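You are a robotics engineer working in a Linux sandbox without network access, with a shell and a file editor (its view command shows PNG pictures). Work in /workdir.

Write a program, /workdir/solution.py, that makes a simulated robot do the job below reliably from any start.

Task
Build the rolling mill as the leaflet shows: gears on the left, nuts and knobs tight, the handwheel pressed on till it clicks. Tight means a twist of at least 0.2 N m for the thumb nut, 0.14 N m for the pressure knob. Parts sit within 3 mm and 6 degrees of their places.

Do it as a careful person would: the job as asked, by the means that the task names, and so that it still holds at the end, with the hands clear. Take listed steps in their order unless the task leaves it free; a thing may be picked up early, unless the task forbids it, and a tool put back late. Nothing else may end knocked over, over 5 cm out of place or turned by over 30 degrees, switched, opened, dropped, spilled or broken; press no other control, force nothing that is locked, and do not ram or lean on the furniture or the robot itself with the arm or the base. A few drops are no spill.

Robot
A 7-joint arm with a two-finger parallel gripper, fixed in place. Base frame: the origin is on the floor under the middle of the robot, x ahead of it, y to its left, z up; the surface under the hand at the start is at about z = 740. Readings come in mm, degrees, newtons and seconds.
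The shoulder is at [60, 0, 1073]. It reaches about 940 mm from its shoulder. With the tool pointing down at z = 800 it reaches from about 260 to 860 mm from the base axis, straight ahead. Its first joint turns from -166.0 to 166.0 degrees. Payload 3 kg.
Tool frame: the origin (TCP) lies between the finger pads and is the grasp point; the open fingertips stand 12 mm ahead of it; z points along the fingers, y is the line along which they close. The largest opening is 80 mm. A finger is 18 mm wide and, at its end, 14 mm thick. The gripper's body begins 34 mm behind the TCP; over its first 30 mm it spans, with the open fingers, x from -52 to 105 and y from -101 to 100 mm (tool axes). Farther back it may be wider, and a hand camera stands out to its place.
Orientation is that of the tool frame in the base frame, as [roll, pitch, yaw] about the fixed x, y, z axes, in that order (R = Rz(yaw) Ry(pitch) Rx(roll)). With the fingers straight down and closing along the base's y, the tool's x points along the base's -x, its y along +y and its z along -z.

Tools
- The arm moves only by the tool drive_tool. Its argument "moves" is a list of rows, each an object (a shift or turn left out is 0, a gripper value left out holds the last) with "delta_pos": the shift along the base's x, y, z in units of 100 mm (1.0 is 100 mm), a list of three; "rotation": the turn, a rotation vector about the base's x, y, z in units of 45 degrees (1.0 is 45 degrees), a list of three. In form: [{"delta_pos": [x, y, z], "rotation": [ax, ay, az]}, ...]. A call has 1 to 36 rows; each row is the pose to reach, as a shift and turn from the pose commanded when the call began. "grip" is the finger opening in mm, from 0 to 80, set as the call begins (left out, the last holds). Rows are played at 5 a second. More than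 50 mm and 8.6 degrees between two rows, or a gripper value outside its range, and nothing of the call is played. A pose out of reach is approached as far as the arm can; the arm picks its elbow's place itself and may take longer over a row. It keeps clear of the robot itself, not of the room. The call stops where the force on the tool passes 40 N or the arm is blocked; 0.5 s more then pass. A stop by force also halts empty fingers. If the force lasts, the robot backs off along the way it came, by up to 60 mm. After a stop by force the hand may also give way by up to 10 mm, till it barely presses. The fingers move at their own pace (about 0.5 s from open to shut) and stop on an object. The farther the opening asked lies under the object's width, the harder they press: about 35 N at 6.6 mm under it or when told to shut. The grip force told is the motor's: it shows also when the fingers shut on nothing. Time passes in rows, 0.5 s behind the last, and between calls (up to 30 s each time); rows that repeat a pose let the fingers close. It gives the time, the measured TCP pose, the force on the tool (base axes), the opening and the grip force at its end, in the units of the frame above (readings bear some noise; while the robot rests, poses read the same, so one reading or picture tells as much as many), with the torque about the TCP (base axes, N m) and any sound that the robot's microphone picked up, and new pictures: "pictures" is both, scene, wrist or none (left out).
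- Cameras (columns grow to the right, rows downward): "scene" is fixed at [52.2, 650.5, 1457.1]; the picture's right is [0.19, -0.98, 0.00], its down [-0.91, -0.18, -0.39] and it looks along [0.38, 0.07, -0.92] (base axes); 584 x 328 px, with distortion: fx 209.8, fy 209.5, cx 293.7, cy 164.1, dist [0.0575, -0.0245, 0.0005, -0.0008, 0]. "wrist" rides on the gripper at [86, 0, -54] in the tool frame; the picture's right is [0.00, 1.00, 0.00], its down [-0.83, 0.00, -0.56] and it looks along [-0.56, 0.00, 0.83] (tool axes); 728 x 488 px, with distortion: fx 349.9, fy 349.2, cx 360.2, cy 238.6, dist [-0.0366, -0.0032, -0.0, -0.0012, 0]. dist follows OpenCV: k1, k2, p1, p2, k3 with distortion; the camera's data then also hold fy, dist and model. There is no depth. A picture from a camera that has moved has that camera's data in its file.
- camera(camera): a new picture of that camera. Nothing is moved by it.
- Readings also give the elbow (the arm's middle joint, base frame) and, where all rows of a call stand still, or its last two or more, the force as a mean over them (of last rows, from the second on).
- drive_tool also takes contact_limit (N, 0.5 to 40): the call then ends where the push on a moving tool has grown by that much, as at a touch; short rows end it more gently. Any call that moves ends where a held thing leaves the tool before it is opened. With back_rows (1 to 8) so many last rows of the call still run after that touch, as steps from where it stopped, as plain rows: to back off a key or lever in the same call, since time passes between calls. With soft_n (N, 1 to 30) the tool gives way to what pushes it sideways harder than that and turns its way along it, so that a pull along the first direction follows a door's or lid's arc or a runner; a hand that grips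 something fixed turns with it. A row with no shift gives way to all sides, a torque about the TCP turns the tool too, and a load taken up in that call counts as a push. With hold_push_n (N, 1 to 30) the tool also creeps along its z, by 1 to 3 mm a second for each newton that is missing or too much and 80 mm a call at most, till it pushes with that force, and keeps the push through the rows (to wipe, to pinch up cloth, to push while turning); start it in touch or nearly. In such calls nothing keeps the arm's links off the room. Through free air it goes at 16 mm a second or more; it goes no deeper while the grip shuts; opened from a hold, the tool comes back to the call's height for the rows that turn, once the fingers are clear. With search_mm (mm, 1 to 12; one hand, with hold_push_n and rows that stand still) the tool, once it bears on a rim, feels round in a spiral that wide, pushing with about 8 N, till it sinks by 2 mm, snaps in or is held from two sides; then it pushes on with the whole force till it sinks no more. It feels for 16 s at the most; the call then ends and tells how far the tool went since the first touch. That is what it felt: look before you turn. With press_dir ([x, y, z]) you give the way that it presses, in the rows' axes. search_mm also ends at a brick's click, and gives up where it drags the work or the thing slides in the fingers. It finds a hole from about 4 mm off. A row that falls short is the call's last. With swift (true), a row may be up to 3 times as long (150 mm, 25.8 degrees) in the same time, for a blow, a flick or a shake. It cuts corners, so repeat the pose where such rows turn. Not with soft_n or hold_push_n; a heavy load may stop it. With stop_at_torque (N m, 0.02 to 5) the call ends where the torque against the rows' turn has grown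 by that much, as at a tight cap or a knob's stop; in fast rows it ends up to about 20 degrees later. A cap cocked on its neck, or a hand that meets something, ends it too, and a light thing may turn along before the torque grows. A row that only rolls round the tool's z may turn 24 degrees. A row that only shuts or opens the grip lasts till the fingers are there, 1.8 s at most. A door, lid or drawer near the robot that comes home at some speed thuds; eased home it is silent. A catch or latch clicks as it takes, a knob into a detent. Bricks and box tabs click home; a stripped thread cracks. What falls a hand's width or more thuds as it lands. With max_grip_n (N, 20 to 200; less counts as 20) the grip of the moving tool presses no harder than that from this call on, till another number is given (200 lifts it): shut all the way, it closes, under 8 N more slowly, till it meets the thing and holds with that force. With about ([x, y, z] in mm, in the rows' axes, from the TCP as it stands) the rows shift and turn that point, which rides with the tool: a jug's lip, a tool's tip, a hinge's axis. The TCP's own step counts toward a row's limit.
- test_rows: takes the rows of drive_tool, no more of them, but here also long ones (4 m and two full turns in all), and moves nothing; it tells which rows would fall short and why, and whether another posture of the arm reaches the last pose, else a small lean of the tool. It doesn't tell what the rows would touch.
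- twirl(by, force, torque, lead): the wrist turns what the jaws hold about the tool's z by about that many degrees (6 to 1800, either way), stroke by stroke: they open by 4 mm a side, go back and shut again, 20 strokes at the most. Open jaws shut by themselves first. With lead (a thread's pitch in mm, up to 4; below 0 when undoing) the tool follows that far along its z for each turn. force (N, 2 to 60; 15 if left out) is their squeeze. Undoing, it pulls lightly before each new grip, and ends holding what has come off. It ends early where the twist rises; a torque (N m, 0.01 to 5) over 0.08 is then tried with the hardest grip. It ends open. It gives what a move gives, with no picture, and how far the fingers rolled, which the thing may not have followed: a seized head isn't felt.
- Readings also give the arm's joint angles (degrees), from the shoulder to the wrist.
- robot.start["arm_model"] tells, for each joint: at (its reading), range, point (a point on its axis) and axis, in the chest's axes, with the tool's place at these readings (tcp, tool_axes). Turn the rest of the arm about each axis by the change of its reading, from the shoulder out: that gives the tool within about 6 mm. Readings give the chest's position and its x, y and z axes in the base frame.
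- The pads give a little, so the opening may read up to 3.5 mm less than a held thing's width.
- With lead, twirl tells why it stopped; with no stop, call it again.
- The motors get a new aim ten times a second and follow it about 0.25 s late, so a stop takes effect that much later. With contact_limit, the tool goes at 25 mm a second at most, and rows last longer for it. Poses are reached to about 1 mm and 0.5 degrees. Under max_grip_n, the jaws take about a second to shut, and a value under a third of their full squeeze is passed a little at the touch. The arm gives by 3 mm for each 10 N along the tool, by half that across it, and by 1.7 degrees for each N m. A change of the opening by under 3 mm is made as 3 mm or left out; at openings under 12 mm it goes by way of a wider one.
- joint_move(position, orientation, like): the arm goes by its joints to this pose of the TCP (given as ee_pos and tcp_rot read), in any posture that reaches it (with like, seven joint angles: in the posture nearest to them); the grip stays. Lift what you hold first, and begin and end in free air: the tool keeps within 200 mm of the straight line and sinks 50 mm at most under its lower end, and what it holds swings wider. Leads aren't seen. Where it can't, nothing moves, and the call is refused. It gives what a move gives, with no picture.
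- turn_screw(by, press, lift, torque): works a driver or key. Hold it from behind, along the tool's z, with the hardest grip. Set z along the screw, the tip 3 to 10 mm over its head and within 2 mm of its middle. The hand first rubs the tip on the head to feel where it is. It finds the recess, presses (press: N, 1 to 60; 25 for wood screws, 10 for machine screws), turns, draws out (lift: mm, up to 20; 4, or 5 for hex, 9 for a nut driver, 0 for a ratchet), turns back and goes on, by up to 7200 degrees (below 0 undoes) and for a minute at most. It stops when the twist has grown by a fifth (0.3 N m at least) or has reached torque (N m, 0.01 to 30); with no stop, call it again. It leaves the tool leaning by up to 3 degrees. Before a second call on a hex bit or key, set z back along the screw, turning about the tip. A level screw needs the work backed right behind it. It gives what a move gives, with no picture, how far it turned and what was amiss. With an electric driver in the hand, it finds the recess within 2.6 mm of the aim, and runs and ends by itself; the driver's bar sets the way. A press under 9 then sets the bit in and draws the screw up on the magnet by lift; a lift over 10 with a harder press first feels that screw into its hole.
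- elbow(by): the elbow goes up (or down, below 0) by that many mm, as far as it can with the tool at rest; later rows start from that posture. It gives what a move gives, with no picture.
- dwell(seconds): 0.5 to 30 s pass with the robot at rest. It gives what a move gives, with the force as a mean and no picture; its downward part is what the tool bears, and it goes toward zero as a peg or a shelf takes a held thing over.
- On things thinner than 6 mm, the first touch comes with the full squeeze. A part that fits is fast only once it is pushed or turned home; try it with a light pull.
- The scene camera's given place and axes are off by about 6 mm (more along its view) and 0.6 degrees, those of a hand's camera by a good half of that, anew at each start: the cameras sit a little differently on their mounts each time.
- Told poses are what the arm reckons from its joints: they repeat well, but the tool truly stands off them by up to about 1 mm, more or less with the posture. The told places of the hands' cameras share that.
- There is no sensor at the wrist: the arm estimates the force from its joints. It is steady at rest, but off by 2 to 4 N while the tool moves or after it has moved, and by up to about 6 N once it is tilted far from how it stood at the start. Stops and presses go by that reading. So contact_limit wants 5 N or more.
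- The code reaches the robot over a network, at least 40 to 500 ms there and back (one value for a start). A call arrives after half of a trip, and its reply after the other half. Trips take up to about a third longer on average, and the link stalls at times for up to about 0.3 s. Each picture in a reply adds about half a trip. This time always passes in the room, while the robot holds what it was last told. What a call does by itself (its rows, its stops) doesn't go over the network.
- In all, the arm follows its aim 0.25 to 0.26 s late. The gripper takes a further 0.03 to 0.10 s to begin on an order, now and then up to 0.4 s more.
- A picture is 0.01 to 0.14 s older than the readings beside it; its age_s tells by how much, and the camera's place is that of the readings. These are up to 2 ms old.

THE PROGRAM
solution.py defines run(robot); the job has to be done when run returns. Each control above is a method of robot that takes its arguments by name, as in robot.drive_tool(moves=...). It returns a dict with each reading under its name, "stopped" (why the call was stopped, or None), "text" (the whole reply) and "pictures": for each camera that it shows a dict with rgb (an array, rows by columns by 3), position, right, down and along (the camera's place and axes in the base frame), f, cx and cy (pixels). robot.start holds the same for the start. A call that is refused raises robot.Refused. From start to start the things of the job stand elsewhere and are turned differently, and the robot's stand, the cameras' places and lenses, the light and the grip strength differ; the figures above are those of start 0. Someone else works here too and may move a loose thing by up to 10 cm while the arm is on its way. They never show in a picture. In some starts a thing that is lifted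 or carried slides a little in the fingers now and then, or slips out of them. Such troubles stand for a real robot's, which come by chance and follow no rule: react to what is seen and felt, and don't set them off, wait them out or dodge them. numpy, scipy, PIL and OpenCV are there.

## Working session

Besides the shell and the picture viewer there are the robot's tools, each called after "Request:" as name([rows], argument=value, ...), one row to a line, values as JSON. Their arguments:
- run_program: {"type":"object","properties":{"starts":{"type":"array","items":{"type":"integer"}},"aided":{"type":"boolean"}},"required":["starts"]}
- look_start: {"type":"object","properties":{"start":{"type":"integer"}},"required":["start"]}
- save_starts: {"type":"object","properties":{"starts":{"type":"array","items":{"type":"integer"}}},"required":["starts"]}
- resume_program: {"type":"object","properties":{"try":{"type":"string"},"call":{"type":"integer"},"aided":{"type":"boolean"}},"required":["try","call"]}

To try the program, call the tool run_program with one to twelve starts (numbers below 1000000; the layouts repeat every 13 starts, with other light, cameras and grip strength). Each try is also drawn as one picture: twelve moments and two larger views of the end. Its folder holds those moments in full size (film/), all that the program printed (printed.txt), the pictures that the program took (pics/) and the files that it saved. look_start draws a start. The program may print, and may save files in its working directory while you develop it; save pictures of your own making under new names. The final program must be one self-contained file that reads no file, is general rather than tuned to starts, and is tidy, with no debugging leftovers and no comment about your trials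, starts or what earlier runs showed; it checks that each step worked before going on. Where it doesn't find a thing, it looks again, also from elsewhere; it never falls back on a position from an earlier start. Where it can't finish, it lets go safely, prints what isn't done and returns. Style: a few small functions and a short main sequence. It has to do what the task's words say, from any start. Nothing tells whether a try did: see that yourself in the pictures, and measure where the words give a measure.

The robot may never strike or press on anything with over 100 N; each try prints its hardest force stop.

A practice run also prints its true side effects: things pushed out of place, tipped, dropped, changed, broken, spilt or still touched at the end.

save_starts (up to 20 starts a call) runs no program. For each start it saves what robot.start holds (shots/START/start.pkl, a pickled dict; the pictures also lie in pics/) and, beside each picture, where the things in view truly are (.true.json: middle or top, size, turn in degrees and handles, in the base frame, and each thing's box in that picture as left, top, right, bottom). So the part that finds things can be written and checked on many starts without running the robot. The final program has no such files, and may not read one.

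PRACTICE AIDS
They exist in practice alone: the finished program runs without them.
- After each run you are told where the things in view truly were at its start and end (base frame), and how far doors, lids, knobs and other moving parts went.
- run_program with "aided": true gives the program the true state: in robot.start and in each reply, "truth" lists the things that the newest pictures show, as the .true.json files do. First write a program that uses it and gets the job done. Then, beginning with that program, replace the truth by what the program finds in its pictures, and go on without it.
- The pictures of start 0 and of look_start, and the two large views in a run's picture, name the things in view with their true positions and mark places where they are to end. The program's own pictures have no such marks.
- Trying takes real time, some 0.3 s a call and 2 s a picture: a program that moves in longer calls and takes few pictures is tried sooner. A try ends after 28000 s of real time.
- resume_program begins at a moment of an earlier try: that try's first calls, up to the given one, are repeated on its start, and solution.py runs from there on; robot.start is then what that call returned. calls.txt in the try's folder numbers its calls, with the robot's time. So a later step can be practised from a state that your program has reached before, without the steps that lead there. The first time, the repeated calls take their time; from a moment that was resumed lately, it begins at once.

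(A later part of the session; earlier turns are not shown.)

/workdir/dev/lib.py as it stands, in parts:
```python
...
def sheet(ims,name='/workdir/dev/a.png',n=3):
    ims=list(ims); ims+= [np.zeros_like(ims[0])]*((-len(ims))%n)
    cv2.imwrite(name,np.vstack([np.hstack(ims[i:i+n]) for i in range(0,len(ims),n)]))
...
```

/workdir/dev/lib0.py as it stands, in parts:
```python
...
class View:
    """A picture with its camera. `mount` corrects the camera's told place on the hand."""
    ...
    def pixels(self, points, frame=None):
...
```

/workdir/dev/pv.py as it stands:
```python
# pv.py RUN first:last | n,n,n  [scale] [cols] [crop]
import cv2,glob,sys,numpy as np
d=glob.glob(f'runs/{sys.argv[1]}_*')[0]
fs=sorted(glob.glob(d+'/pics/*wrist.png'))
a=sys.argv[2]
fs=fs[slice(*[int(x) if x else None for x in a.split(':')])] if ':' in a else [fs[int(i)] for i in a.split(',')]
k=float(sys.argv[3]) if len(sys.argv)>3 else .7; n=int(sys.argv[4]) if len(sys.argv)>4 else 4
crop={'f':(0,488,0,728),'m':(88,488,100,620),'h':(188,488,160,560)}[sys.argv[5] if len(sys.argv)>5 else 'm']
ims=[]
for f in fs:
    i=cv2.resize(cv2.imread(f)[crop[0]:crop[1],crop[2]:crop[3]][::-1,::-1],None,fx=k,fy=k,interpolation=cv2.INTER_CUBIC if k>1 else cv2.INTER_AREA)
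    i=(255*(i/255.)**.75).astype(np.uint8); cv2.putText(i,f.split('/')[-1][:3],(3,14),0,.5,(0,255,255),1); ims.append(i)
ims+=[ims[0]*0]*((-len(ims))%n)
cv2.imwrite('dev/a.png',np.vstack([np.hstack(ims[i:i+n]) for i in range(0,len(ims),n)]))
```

View /workdir/dev/a.png

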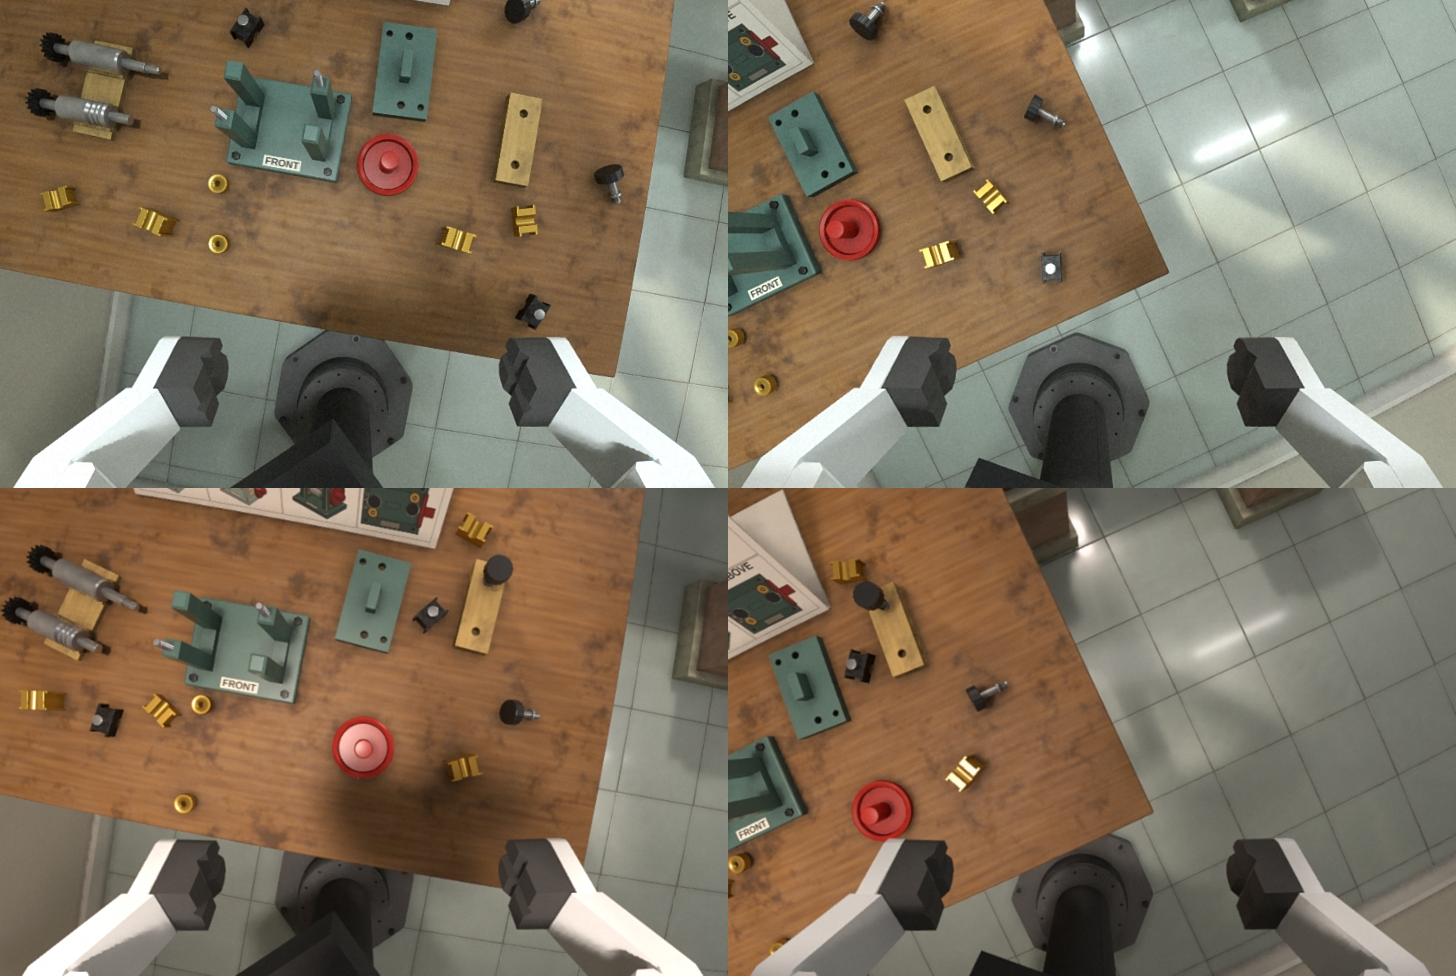

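```bash
cd /workdir; cat dev/e2.py dev/e3.py; for r in 008 009 010 011 012 013; do echo "== $r"; sed -n '/^def run/,$p' runs/${r}_start12/solution.py | cut -c1-260 | head -22; head -c 1500 runs/${r}_start12/printed.txt | cut -c1-170; done
```

```text
def roll(a,deg,step=24,wait=0,tail=2,**o):
    n=int(np.ceil(abs(deg)/step)); ax=a.tool[:3,2]
    rows=[{}]*wait+[{'rotation':(ax*deg*(i+1)/n/45).tolist()} for i in range(n)]
    a.note(a.robot.drive_tool(moves=rows+rows[-1:]*tail,**o))
def st(a,tag,n=1):
    T=inv(a.M)@a.tool
    t=[a.reply['torque'][2]]+[a.robot.dwell(seconds=.5)['torque'][2] for i in range(n)]
    y=[x['yaw'] for x in a.robot.camera(camera='wrist')['truth'] if x['name']=='thumb nut' and x['centre'][2]>800]
    print(tag,T[2,3].round(1),a.force[2],a.gap,'tq',t,'q7',a.reply['joint angles'][6],'yaw',y,(a.reply['stopped'] or '')[:22],a.reply.get('heard',''))
def run(robot):
    a=X(robot,M12); M=a.M; st(a,'start')
    a.line(shift(z=3.5)@a.tool); a.grip(0); st(a,'shut')
    roll(a,40); st(a,'40')
    for step,T in ((2,.2),(2,.25),(2,.3),(2,.4),(2,.5),(2,.7),(8,.4),(8,.5),(8,.7),(8,1.),(24,.7),(24,1.),(24,1.5)):
        roll(a,48,step=step,stop_at_torque=T); st(a,f's{step} T{T}')
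        a.grip(34); roll(a,-150-a.reply['joint angles'][6]); st(a,'   open',0); a.grip(0)
    a.grip(34)
def inframe(P,free):
    R=P[:3,:3]; return np.c_[free[:,:3]@R,free[:,3:]@R]
def run(robot):
    a=X(robot,M12); M=a.M; K=SHAPES['knob']
    P=shift(539,-219,759.4)@turn(z=38)@turn(y=72)
    vs=[]
    for az in (-40,):
        a.goto(eye((525,-230,750),az,-10,170)); vs.append(a.look())
    P,q=fit(vs,K,P,inframe(P,FLAT),blurs=(8,6,4,3,2,1.5,1,1)); print(P,q)
    az=heading(P[:3,2]); c=moved(P,(0,0,-6.3))
    G=shift(*c)@turn(z=az)@turn(y=30)@DOWN; print('tip clearance',moved(G,[(-9,0,12),(9,0,12)]))
    a.goto(G@shift(z=-50),G); a.grip(50); a.settle(G,15); a.grip(0); a.s('grip'); rel=inv(a.tool)@P
    a.line(shift(z=60)@a.tool,step=10); a.s('lift'); v=a.look()
    P2,q=fit([v],K,a.tool@rel,I6[:5]); print(rel,inv(a.tool)@P2,q)
    P2,q=fit([v],K,a.tool@rel,np.array([[1,0,0,0,0,0],[0,0,1,0,0,0],[0,0,0,0,1,0]])); rel=inv(a.tool)@P2; print(rel,q)
    H=M@shift(SIDE,0,175)@turn(z=90+150)@inv(rel)
    a.goto(H,H,h=940); a.s('over'); a.look()
    a.line(shift(z=-25)@H,step=2,contact_limit=6); a.s('touch'); print((inv(M)@a.tool@rel)[:3,3],tr(a,'pressure knob',800))
    a.grip(45); a.s('open'); print(tr(a,'pressure knob',800)); a.line(a.tool@shift(z=-40),step=10); print(tr(a,'pressure knob',800))
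    G=M@shift(SIDE,0,163)@turn(z=180)@DOWN
    a.goto(shift(z=30)@G); print(tr(a,'pressure knob',800))
== 008
def run(robot):
    a=Arm(robot)
    M=shift(529.75,164.4,740)@turn(z=-90.05)
    def up(z=960): a.line(pose(a.tool[:3,:3],np.r_[a.tool[:2,3],max(z,a.tool[2,3])]))
    def goto(G,*on,h=960):
        up(h); H=G.copy();H[2,3]=max(h,G[2,3]); a.swing(H,G,*on); a.settle(G)
    def tip(): return moved(inv(M)@a.tool,[0,0,12])
    def down(n,dz,lim=30,tag=''):
        for i in range(n):
            r=a.note(robot.drive_tool(moves=[{'delta_pos':[0,0,-dz/200]}]+[{'delta_pos':[0,0,-dz/100]}]*3)); print(tag,tip(),a.force,r['torque'],r['stopped'] or '')
            if r['stopped'] or a.force[2]>lim: break
    a.grip(0)
    for side in (-1,1):
        G=M@shift(side*SIDE,0,124+12)@turn(z=90)@DOWN
        goto(G); a.line(shift(z=-36)@G,step=5); print('top',tip(),a.force)
    down(8,2,lim=26,tag='studs')
    up(); a.look()
    # outside, right
    R=turn(z=180)@turn(y=-50)@DOWN
    G=M@shift(70,0,100)@R@shift(9,0,-12)
    goto(G,shift(z=-60)@G); print('out',tip(),a.force,a.reply['joint angles'])
    a.line(M@shift(45,0,96)@R@shift(9,0,-12),step=3,contact_limit=6); print('touch post',moved(inv(M)@a.tool,[-9,0,12]),a.force,a.reply['stopped']); a.look()
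top [-48.34   0.55  94.5 ] [-4.4 -1.1 16.6]
top [47.7   0.31 94.6 ] [-7.1 -4.5 16.7]
studs [47.6   0.19 92.9 ] [-7.2 -3.9 17. ] [-0.27, 0.03, -0.03] 
studs [47.6   0.29 90.3 ] [-7.  -3.9 17.6] [-0.22, 0.0, 0.03] 
studs [47.7   0.41 88.  ] [-7.  -3.6 16.2] [-0.31, -0.07, -0.14] 
studs [47.6   0.21 86.4 ] [-6.3 -2.  16.7] [-0.18, 0.06, 0.0] 
studs [47.6   0.25 84.7 ] [-4.9 -4.3 15.9] [-0.19, -0.13, -0.03] 
studs [47.78  0.21 82.2 ] [-5.8 -1.8 16.2] [-0.02, -0.07, -0.08] 
studs [47.5   0.25 80.5 ] [-4.7 -3.9 16. ] [-0.18, -0.07, -0.1] 
studs [47.98  0.33 78.6 ] [-6.  -1.1 16.3] [-0.21, -0.03, -0.12] 
out [76.25  0.19 92.95] [1.9 0.3 2.9] [1.8, 20.1, -6.2, 134.4, 68.8, 58.1, -149.8]
touch post [44.32 -0.13 96.05] [ 2.9 -1.5  1. ] None
outside [53.52 -0.23 85.37] [ 1.6 -1.3  5.1] [-0.18, 0.21, 0.19] 
outside [54.18 -0.09 84.22] [-2.7 -1.1 18.2] [0.03, 0.25, 0.05] 
outside [55.29  0.69 80.  ] [-3.  -4.5 18.3] [-0.05, 0.28, 0.19] 
outside [56.89  1.09 75.9 ] [-2.9 -6.6 21.3] [-0.08, 0.34, 0.15] 
outside [56.89  0.89 70.8 ] [-3.9 -6.5 22.6] [-0.1, 0.21, 0.0] 
outside [56.99  0.88 66.3 ] [-3.4 -5.8 22.7] [-0.16, 0.27, 0.13] 
outside [56.99  0.78 60.8 ] [-3.3 -5.2 22.8] [-0.19, 0.22, 0.07] 
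outside [56.89  0.78 56.  ] [-3.2 -5.8 22.6] [-0.17, 0.3, 0.04] 
outside [57.09  0.78 51.5 ] [-4.3 -6.1 22. ] [-0.11, 0.19, 0.07] 
outside [57.08  0.89 47.22] [-5.1 -5.6 25.7] [-0.03, 0.2, 0.2] 
outside [57.05  0.98 47.25] [-8.9 -5.4 39.4] [0.06, 0.3, 0.19] 
in down [-27.75  -0.11  91.41] [-0.1 -2.6
== 009
def run(robot):
    a=X(robot,M12); M=a.M
    rel=shift(z=17)@turn(z=90)@DOWN
    a.settle(M@shift(SIDE,0,106)@rel)
    for z in (80,70,64,60,57): a.press(M@shift(SIDE,0,z)@rel,f'in{z}',n=2)
    a.grip(34); a.up(); a.seat(1,42)
    a.pick(shift(647,270,740)@turn(z=158),rel,45)
    a.goto(M@shift(-SIDE,0,110)@rel); a.press(M@shift(-SIDE,0,60)@rel,'in'); a.grip(34); a.up(); a.seat(-1,42,35)
    # roller
    rel=shift(z=0)@DOWN
    for rel in (DOWN,turn(z=180)@DOWN): print(a.joints.posture(M@shift(z=42)@rel))
    rel=turn(z=180)@DOWN
    a.pick(shift(411.3,369.0,763.7)@turn(z=-84.5),rel,50,False); a.look()
    a.goto(M@shift(z=150)@rel); a.look()
    for z in (100,70,50,44,41,39): a.press(M@shift(z=z)@rel,f'roll{z}',n=2)
    a.look(); a.grip(45); a.s('open'); a.up(); a.look()
    rel=shift(z=28)@turn(z=90)@DOWN
    for side,P in ((1,shift(350,-46,740)@turn(z=-64)),(-1,shift(691,187,740)@turn(z=56))):
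        a.pick(P,rel,45); a.goto(M@shift(side*SIDE,0,110)@rel); a.look(); a.press(M@shift(side*SIDE,0,47)@rel,'tall'); a.press(M@shift(side*SIDE,0,45)@rel,'tall'); a.grip(34); a.up()
in80 [ 46.9    0.69 104.4 ] F [-2.9  0.1 17.5] T [0.02, 0.16, -0.02] gap 24.9 35.9 []
in80 [46.8   0.79 96.5 ] F [-4.2  0.  17.2] T [0.05, 0.18, -0.07] gap 24.9 36.5 []
in70 [47.    0.39 87.2 ] F [-1.1 -0.1 16.3] T [0.19, 0.02, 0.03] gap 24.9 36.1 []
in64 [47.3   0.29 81.6 ] F [-0.5  0.6 16.2] T [0.08, 0.03, 0.03] gap 24.9 36.1 []
in64 [47.1   0.59 80.1 ] F [-0.7  0.7 16.2] T [0.03, 0.08, -0.02] gap 24.9 36.1 []
in60 [47.5   0.39 77.9 ] F [-0.8  2.9 17. ] T [0.08, -0.05, -0.07] gap 24.9 36.1 []
in60 [47.4   0.19 77.  ] F [-0.7  3.3 16.9] T [0.08, -0.13, 0.01] gap 24.9 36.2 []
in57 [47.4   0.19 74.  ] F [ 1.3  1.8 17. ] T [0.26, -0.09, 0.0] gap 24.9 35.3 []
[1.8, 18.3, 1.5, 139.6, 71.9, 47.5, 30.7] goal [ 49.62 -27.    56.85]
seat [ 49.62 -26.51  56.5 ] F [ 2.3  3.1 16.3] T [0.24, -0.32, 0.27] gap 40.0 0.6 []
seat [ 49.52 -26.31  56.2 ] F [ 0.6  3.3 19.5] T [0.25, -0.36, 0.2] gap 39.8 0.1 []
more [ 49.82 -26.81  55.5 ] F [ 2.1  4.7 22.9] T [0.27, -0.45, 0.26] gap 40.0 0.2 []
more [ 49.32 -26.71  54.9 ] F [-0.6  5.6 27.3] T [0.27, -0.61, 0.29] gap 39.8 0.0 []
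grip [-105.9   116.96   16.8 ] F [0.5 0.1 3.2] T [-0.03, -0.09, -0.05] gap 24.9 35.8 []
in [-47.7    0.01  77.1 ] F [-1.2 -0.3  1.2] T [-0.12, -0.04, -0.01] gap 0.0 24.8 []
[33.4, 26.1, 1.3, 122.2, -33.9, 58.5, -30.2] goal [-54.56 -27.    56.99]
seat [-54.58 -26.7   55.4 ] F [-2.2 -0.3  2.4] T [0.07, -0.33, 0.02] gap 40.0 0.1 []
more [-54.48 -26.8   54.3 ] F [-1.9  0.   2.8] T [0.06, -0.18, 0.06] gap 40.0 0.1 []
[ 19.29  2
== 010
def run(robot):
    a=X(robot,M12); M=a.M
    for i in range(2): a.line(shift(z=-1.5)@a.tool); a.s('harder')
    a.up()
    rel=shift(z=17)@turn(z=90)@DOWN
    a.pick(shift(647,270,740)@turn(z=158),rel,45)
    a.goto(M@shift(-SIDE,0,110)@rel); a.press(M@shift(-SIDE,0,60)@rel,'in'); a.grip(34); a.up(); a.seat(-1,42,35)
    rel=turn(z=180)@DOWN
    a.pick(shift(411.3,369.0,763.7)@turn(z=-84.5),rel,50,False)
    a.goto(M@shift(z=150)@rel)
    for z in (50,42,39): a.press(M@shift(z=z)@rel,f'roll{z}',n=2)
    a.grip(45); a.up(); a.look()
    rel=shift(z=28)@turn(z=90)@DOWN
    for side,P in ((1,shift(350,-46,740)@turn(z=-64)),(-1,shift(691,187,740)@turn(z=56))):
        a.pick(P,rel,45); a.goto(M@shift(side*SIDE,0,110)@rel); a.look(); a.press(M@shift(side*SIDE,0,47)@rel,'tall'); a.grip(34); a.up()
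        a.seat(side,75,35)
    rel=turn(z=180)@DOWN
    a.pick(shift(485.3,374.6,763.7)@turn(z=-86.7),rel,50,False)
    a.goto(M@shift(z=150)@rel)
    for z in (85,76,73): a.press(M@shift(z=z)@rel,f'roll{z}',n=2)
    a.grip(45); a.up(); a.look()
harder [ 49.9 -26.7  54.4] F [-1.4  5.3 30.5] gap 39.5
harder [ 49.8 -26.6  54.3] F [-2.6  5.7 33.9] gap 39.5
grip [-105.6  117.4   17.1] F [ 0.  -0.2  1.6] gap 24.9
lift [-105.2  117.9   56.6] F [ 0.1 -0.1  0. ] gap 24.9
up [-105.8  117.5  220.4] F [ 0.5 -1.1 -0.1] gap 24.9
in [-47.6   0.6  83.7] F [-3.6 -3.8 16.1] gap 24.9
in [-47.8   0.6  77.3] F [-3.3 -2.2 15.6] gap 24.9
[35.1, 26.3, -0.4, 122.1, -33.4, 58.1, -30.8] goal [-54.56 -27.    56.99]
seat [-54.9 -26.9  56.9] F [-2.9 -4.2 25.1] gap 39.8
seat [-54.8 -26.7  55.3] F [-2.4 -4.2 23.3] gap 39.8
more [-55.1 -26.6  55.1] F [-3.8 -4.9 27.3] gap 39.8
more [-55.1 -26.5  54.9] F [-4.9 -5.8 30.3] gap 39.5
grip [-204.1 -118.6   24.2] F [-0.9 -0.7  0.7] gap 31.6
lift [-204.3 -119.3   63.8] F [ 0.5  0.6 -4.9] gap 31.6
up [-204.4 -118.9  220.1] F [-0.5 -0.1 -6.3] gap 31.6
roll50 [ 0.1  0.2 49.8] F [-0.8 -2.4 -3.9] gap 31.6
roll42 [ 0.  -0.  45.1] F [-4.5 -4.9  2.1] gap 31.6
roll42 [ 0. -0. 45.] F [-5.6 -4.1  8.6] gap 31.6
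roll39 [-0.1  0.1 44.5] F [-11.7  -5.9  24.1] gap 31.6
roll39 [-0.1  0.2 39.5] F [-1.3 -0.7 -1.3] gap 31.4 stops so far: 1, the hardest at 42 N stopped in row 2: the force on the tool passed its limit at 42 N (the readings ar
Traceback (most recent call last):
== 011
def run(robot):
    a=X(robot,M12); M=a.M
    rel=shift(z=28)@turn(z=90)@DOWN
    for side,P in ((1,shift(350,-46,740)@turn(z=-64)),(-1,shift(691,187,740)@turn(z=56))):
        a.pick(P,rel,45); a.goto(M@shift(side*SIDE,0,110)@rel); a.look(); a.press(M@shift(side*SIDE,0,47)@rel,'tall'); a.press(M@shift(side*SIDE,0,44)@rel,'tall',n=3,lim=26); a.grip(34); a.up()
    rel=turn(z=180)@DOWN
    a.pick(shift(485.3,374.6,763.7)@turn(z=-86.7),rel,50,False)
    a.goto(M@shift(z=150)@rel)
    for z in (85,79,77,76): a.press(M@shift(z=z)@rel,f'roll{z}',n=1)
    a.grip(45); a.up(); a.look()
    rel=shift(z=16)@turn(z=90)@DOWN
    for side,P in ((1,shift(559.2,368.4,740)@turn(z=-90)),(-1,shift(707,99,740)@turn(z=-64))):
        a.pick(P,rel,45); a.goto(M@shift(side*SIDE,0,110)@rel); a.look(); a.press(M@shift(side*SIDE,0,80)@rel,'black'); a.press(M@shift(side*SIDE,0,77)@rel,'black',n=3,lim=26); a.grip(34); a.up()
    rel=shift(z=26)@turn(z=180)@DOWN
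    a.pick(shift(608.4,4,740)@turn(z=-88.5),rel,35,False); a.look()
    a.goto(M@shift(z=140)@rel); a.look()
    for z in (134,132,128,120,110,107,105): a.press(M@shift(z=z)@rel,f'bridge{z}',n=1,step=3)
    a.grip(30); a.up(); a.look()
grip [ 210.8 -179.4   28.2] F [-0.3 -3.8 -0.4] gap 24.9 stops so far: 1, the hardest at 42 N
lift [ 210.5 -179.7   68. ] F [ 0.1 -1.9 -4.6] gap 24.9 stops so far: 1, the hardest at 42 N
up [ 219.2 -123.7  220.2] F [-2.1 -0.4 -1.9] gap 24.9 stops so far: 1, the hardest at 42 N
tall [46.7  0.8 81.7] F [-2.4 -1.  15. ] gap 24.9 stops so far: 1, the hardest at 42 N
tall [46.8  0.9 74.9] F [-4.1 -1.3 16. ] gap 24.9 stops so far: 1, the hardest at 42 N
tall [47.   1.  72.1] F [-2.  -0.4 15.2] gap 24.9 stops so far: 1, the hardest at 42 N
grip [-23.4 160.9  27.9] F [-0.1 -0.5  2.6] gap 24.9 stops so far: 1, the hardest at 42 N
lift [-22.9 161.   67.6] F [ 0.4  0.8 -0.8] gap 24.9 stops so far: 1, the hardest at 42 N
up [-22.2 160.8 219.7] F [-0.4 -0.8 -3.4] gap 24.9 stops so far: 1, the hardest at 42 N
tall [-47.7   0.9  82.7] F [-3.4 -1.4 16.1] gap 24.9 stops so far: 1, the hardest at 42 N
tall [-47.7   0.7  74.6] F [-2.9 -0.4 14.5] gap 24.9 stops so far: 1, the hardest at 42 N
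tall [-47.8   0.8  72.1] F [-3.7 -1.2 15.2] gap 24.9 stops so far: 1, the hardest at 42 N
grip [-210.2  -44.8   24.1] F [-0.4 -1.8  3.8] gap 31.6 stops so far: 1, the hardest at 42 N
lift [-210.2  -44.9   64. ] F [-1.2 -1.3 -4.2] gap 31.6 stops so far: 1, the hardest at 42 N
up [-209.5  -44.9  219. ] F [-0.4  0.6 -4.2] gap 31.6 stops so far: 1, the hardest at 42 N
roll85 [-0.3 -0.6 85.4] F [-1.4 -0.3 -3.3] gap 31.6 stops so far: 1, the hardest at 42 N
roll79 [ 0.3 -0.2 78.8] F [-0.2 -0.5 -3.6] gap 31.6 stops 
== 012
def run(robot):
    a=X(robot,M12); M=a.M
    rel=shift(z=14)@turn(z=180)@DOWN
    for side,P in ((1,shift(387,134,740)@turn(z=-90)),(-1,shift(328,163,740)@turn(z=-90))):
        a.pick(P,rel,45); a.look()
        G=M@shift(side*SIDE,side*POST_Y,0)
        a.goto(G@shift(z=145)@rel); a.look()
        for z in (137,135):
            a.press(G@shift(z=z)@rel,f'nut{z}',n=1,step=3)
        a.line(G@shift(z=125)@rel,step=2,contact_limit=6); a.s('touch'); a.look()
        for i in range(4):
            a.note(robot.twirl(by=1800,force=15,torque=0.3,lead=1.5)); a.s('twirl'); print(a.reply['text'])
            a.look()
            if a.reply['stopped']: break
        a.grip(45); a.up(); a.look()
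grip [  30.5 -142.5   14.1] F [-1.1 -0.3  1.4] gap 25.2
lift [  30.9 -143.2   53.8] F [0.2 0.2 1.7] gap 25.2
up [  31.  -143.4  220.9] F [ 0.1 -1.2  1. ] gap 0.0 heard: thud stopped in row 6: the held thing left the tool; the commanded pose is now the measured one
grip [  30.8 -143.6   13.9] F [ 1.8 -0.8  2.5] gap 0.0
lift [  30.9 -143.8   54. ] F [2.9 0.5 2. ] gap 0.0
up [  31.  -144.   220.1] F [-0.7 -0.6  1.8] gap 0.0
nut137 [ 47.6  26.1 151.9] F [0.4 0.  1.4] gap 0.0
nut135 [ 47.9  27.1 148.6] F [ 0.  -0.5  1. ] gap 0.0
touch [ 47.4  26.1 143.9] F [ 0.4 -1.   1.8] gap 0.0 stopped in row 5: the force on the tool changed by as much as was asked; the commanded pose now lies on the row's lin
twirl [ 47.5  26.2 143.9] F [ 0.6 -1.   1.4] gap 0.0 fingers rolled: 0.0 strokes: 0 stopped: the jaws are shut, and hold nothing
time_s: 359.8
ee_pos: [555.9, 116.9, 883.9]
tcp_rot: [180.0, -0.4, -90.1]
contact_force: [0.6, -1.0, 1.4]
mean force: [0.65, -0.98, 1.46]
torque: [0.06, 0.06, 0.05]
finger_gap: 0.0
finger_force: 28.3
joint angles: [12.5, 11.2, 0.8, 135.6, -0.9, 33.3, -75.8]
elbow: [199.1, 31.9, 1366.8]
chest position: [0.1, 0.2, 1072.8]
chest axes: [[1.0, 0.0, 0.0], [0.0, 1.0, 0.0], [0.0, 0.0, 1.0]]
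stops so far: 3, the hardest at 42 N
fingers rolled: 0.0
strokes: 0
stopped: the jaws are shut, and hold nothing
grip [   1.3 -202.1   14.1] F [ 0.3 -1.7  1.6] gap 0.0
lift [   1.9 -202.5   54.1] F [-0.1 -1.7  0.6] gap 0.0
up [ -17.3 -170.3  220.3] F [ 
== 013
def run(robot):
    a=X(robot,M12); M=a.M
    rel=shift(z=13.5)@turn(z=180)@DOWN
    for side,P in ((1,(387,134)),(-1,(328,163))):
        tpick(a,'thumb nut',P,rel,45); a.look()
        G=M@shift(side*SIDE,side*POST_Y,0)
        a.goto(G@shift(z=145)@rel,h=905); a.s('over'); a.look()
        if a.gap<3: return
        for z in (137,135):
            a.press(G@shift(z=z)@rel,f'nut{z}',n=1,step=3)
        a.line(G@shift(z=125)@rel,step=2,contact_limit=6); a.s('touch'); a.look()
        for i in range(4):
            a.note(robot.twirl(by=1800,force=15,torque=0.3,lead=1.5)); a.s('twirl'); print(a.reply['torque'],a.reply['time_s'])
            a.look()
            if a.reply['stopped']: break
        a.grip(45); a.up(); a.look()
{'name': 'thumb nut', 'centre': [387.0, 134.0, 747.0], 'size': [26.0, 26.0, 15.0], 'yaw': 126.0, 'tilt': 0, 'foot_top_z': [740.0, 755.0]}
grip [  30.4 -142.2   13.5] F [-2.1 -0.1  1.4] gap 25.2
lift [  30.5 -142.5   63.5] F [ 2.3 -1.6 -0.2] gap 25.2
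over [ 47.4  26.4 158.2] F [-1.   0.3  2.3] gap 25.2
nut137 [ 47.6  26.6 150.9] F [ 0.  -0.4  3.7] gap 25.2
nut135 [ 47.7  26.6 148.5] F [ 0.1 -0.3  3.6] gap 25.2
touch [ 47.2  26.5 138.8] F [ 0.1 -0.8  3.8] gap 24.9 stopped in row 7: the force on the tool changed by as much as was asked; the commanded pose now lies on the row's li
twirl [ 47.7  25.9 133.2] F [-0.8 -1.   1.7] gap 39.8 fingers rolled: 1110.0 strokes: 7
[0.14, -0.18, 0.04] 404.9
twirl [ 47.4  26.3 132. ] F [ 0.  -1.2  0.6] gap 38.9 fingers rolled: 900.0 strokes: 6
[0.06, -0.03, 0.05] 466.1
twirl [ 46.6  26.7 131.8] F [-0.2 -1.9  1.8] gap 39.5 fingers rolled: 720.0 strokes: 6
[0.11, 0.02, 0.12] 528.7
twirl [ 58.3  46.4 132. ] F [-0.5 -1.6  0.6] gap 0.0 fingers rolled: 41.0 strokes: 1 stopped: the grip shut on nothing
[0.04, -0.04, -0.07] 561.6
{'name': 'thumb nut', 'centre': [379.0, 161.0, 747.0], 'size': [26.0, 26.0, 15.0], 'yaw': 56.0, 'tilt': 0, 'foot_top_z': [740.0, 755.0]}
{'name': 'thumb nut', 'centre': [379.0, 161.0, 747.0], 'size': [26.0, 26.0, 15.0], 'yaw': 56.0, 'tilt': 0, 'foot_top_z': [740.0, 755.0]}
grip [   3.4 -150.8   13.7] F [ 1.  -2.4  1.7] gap 25.2
lift [   3.7 -151.1   63.1] F [-1.1 -1.3 -0.1] gap 25.2
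over [-47.3 -
```

```bash
cd /workdir; cat > dev/t1.py <<'E'
exec(open('dev/lib.py').read())
ims=[]
for s,j,(u,v) in ((14,1,(90,85)),(16,1,(80,110)),(23,1,(200,150))):
    data=pickle.load(open(f'runs/024_start{s}/fan.pkl','rb')); im=data[j][0]['rgb'][...,::-1]
    if s==23:
        for t in data[j][1]:
            if 'rest' in t['name']: print(t); u,v=View(data[j][0]).pixels(np.array(t['centre'])).astype(int)
    ims.append(cv2.resize(cv2.getRectSubPix(np.ascontiguousarray(im),(160,160),(float(u),float(v))),None,fx=3,fy=3,interpolation=cv2.INTER_CUBIC))
sheet(ims,n=3)
E
python3 dev/t1.py; cp dev/a.png dev/b.png; python3 dev/pv.py 011 -3: 0.7 3 f
```

```text
{'name': 'roller rest', 'centre': [557.0, 450.0, 746.0], 'size': [56.0, 130.0, 12.0], 'yaw': -58.0, 'tilt': 0, 'foot_top_z': [740.0, 752.0]}
```

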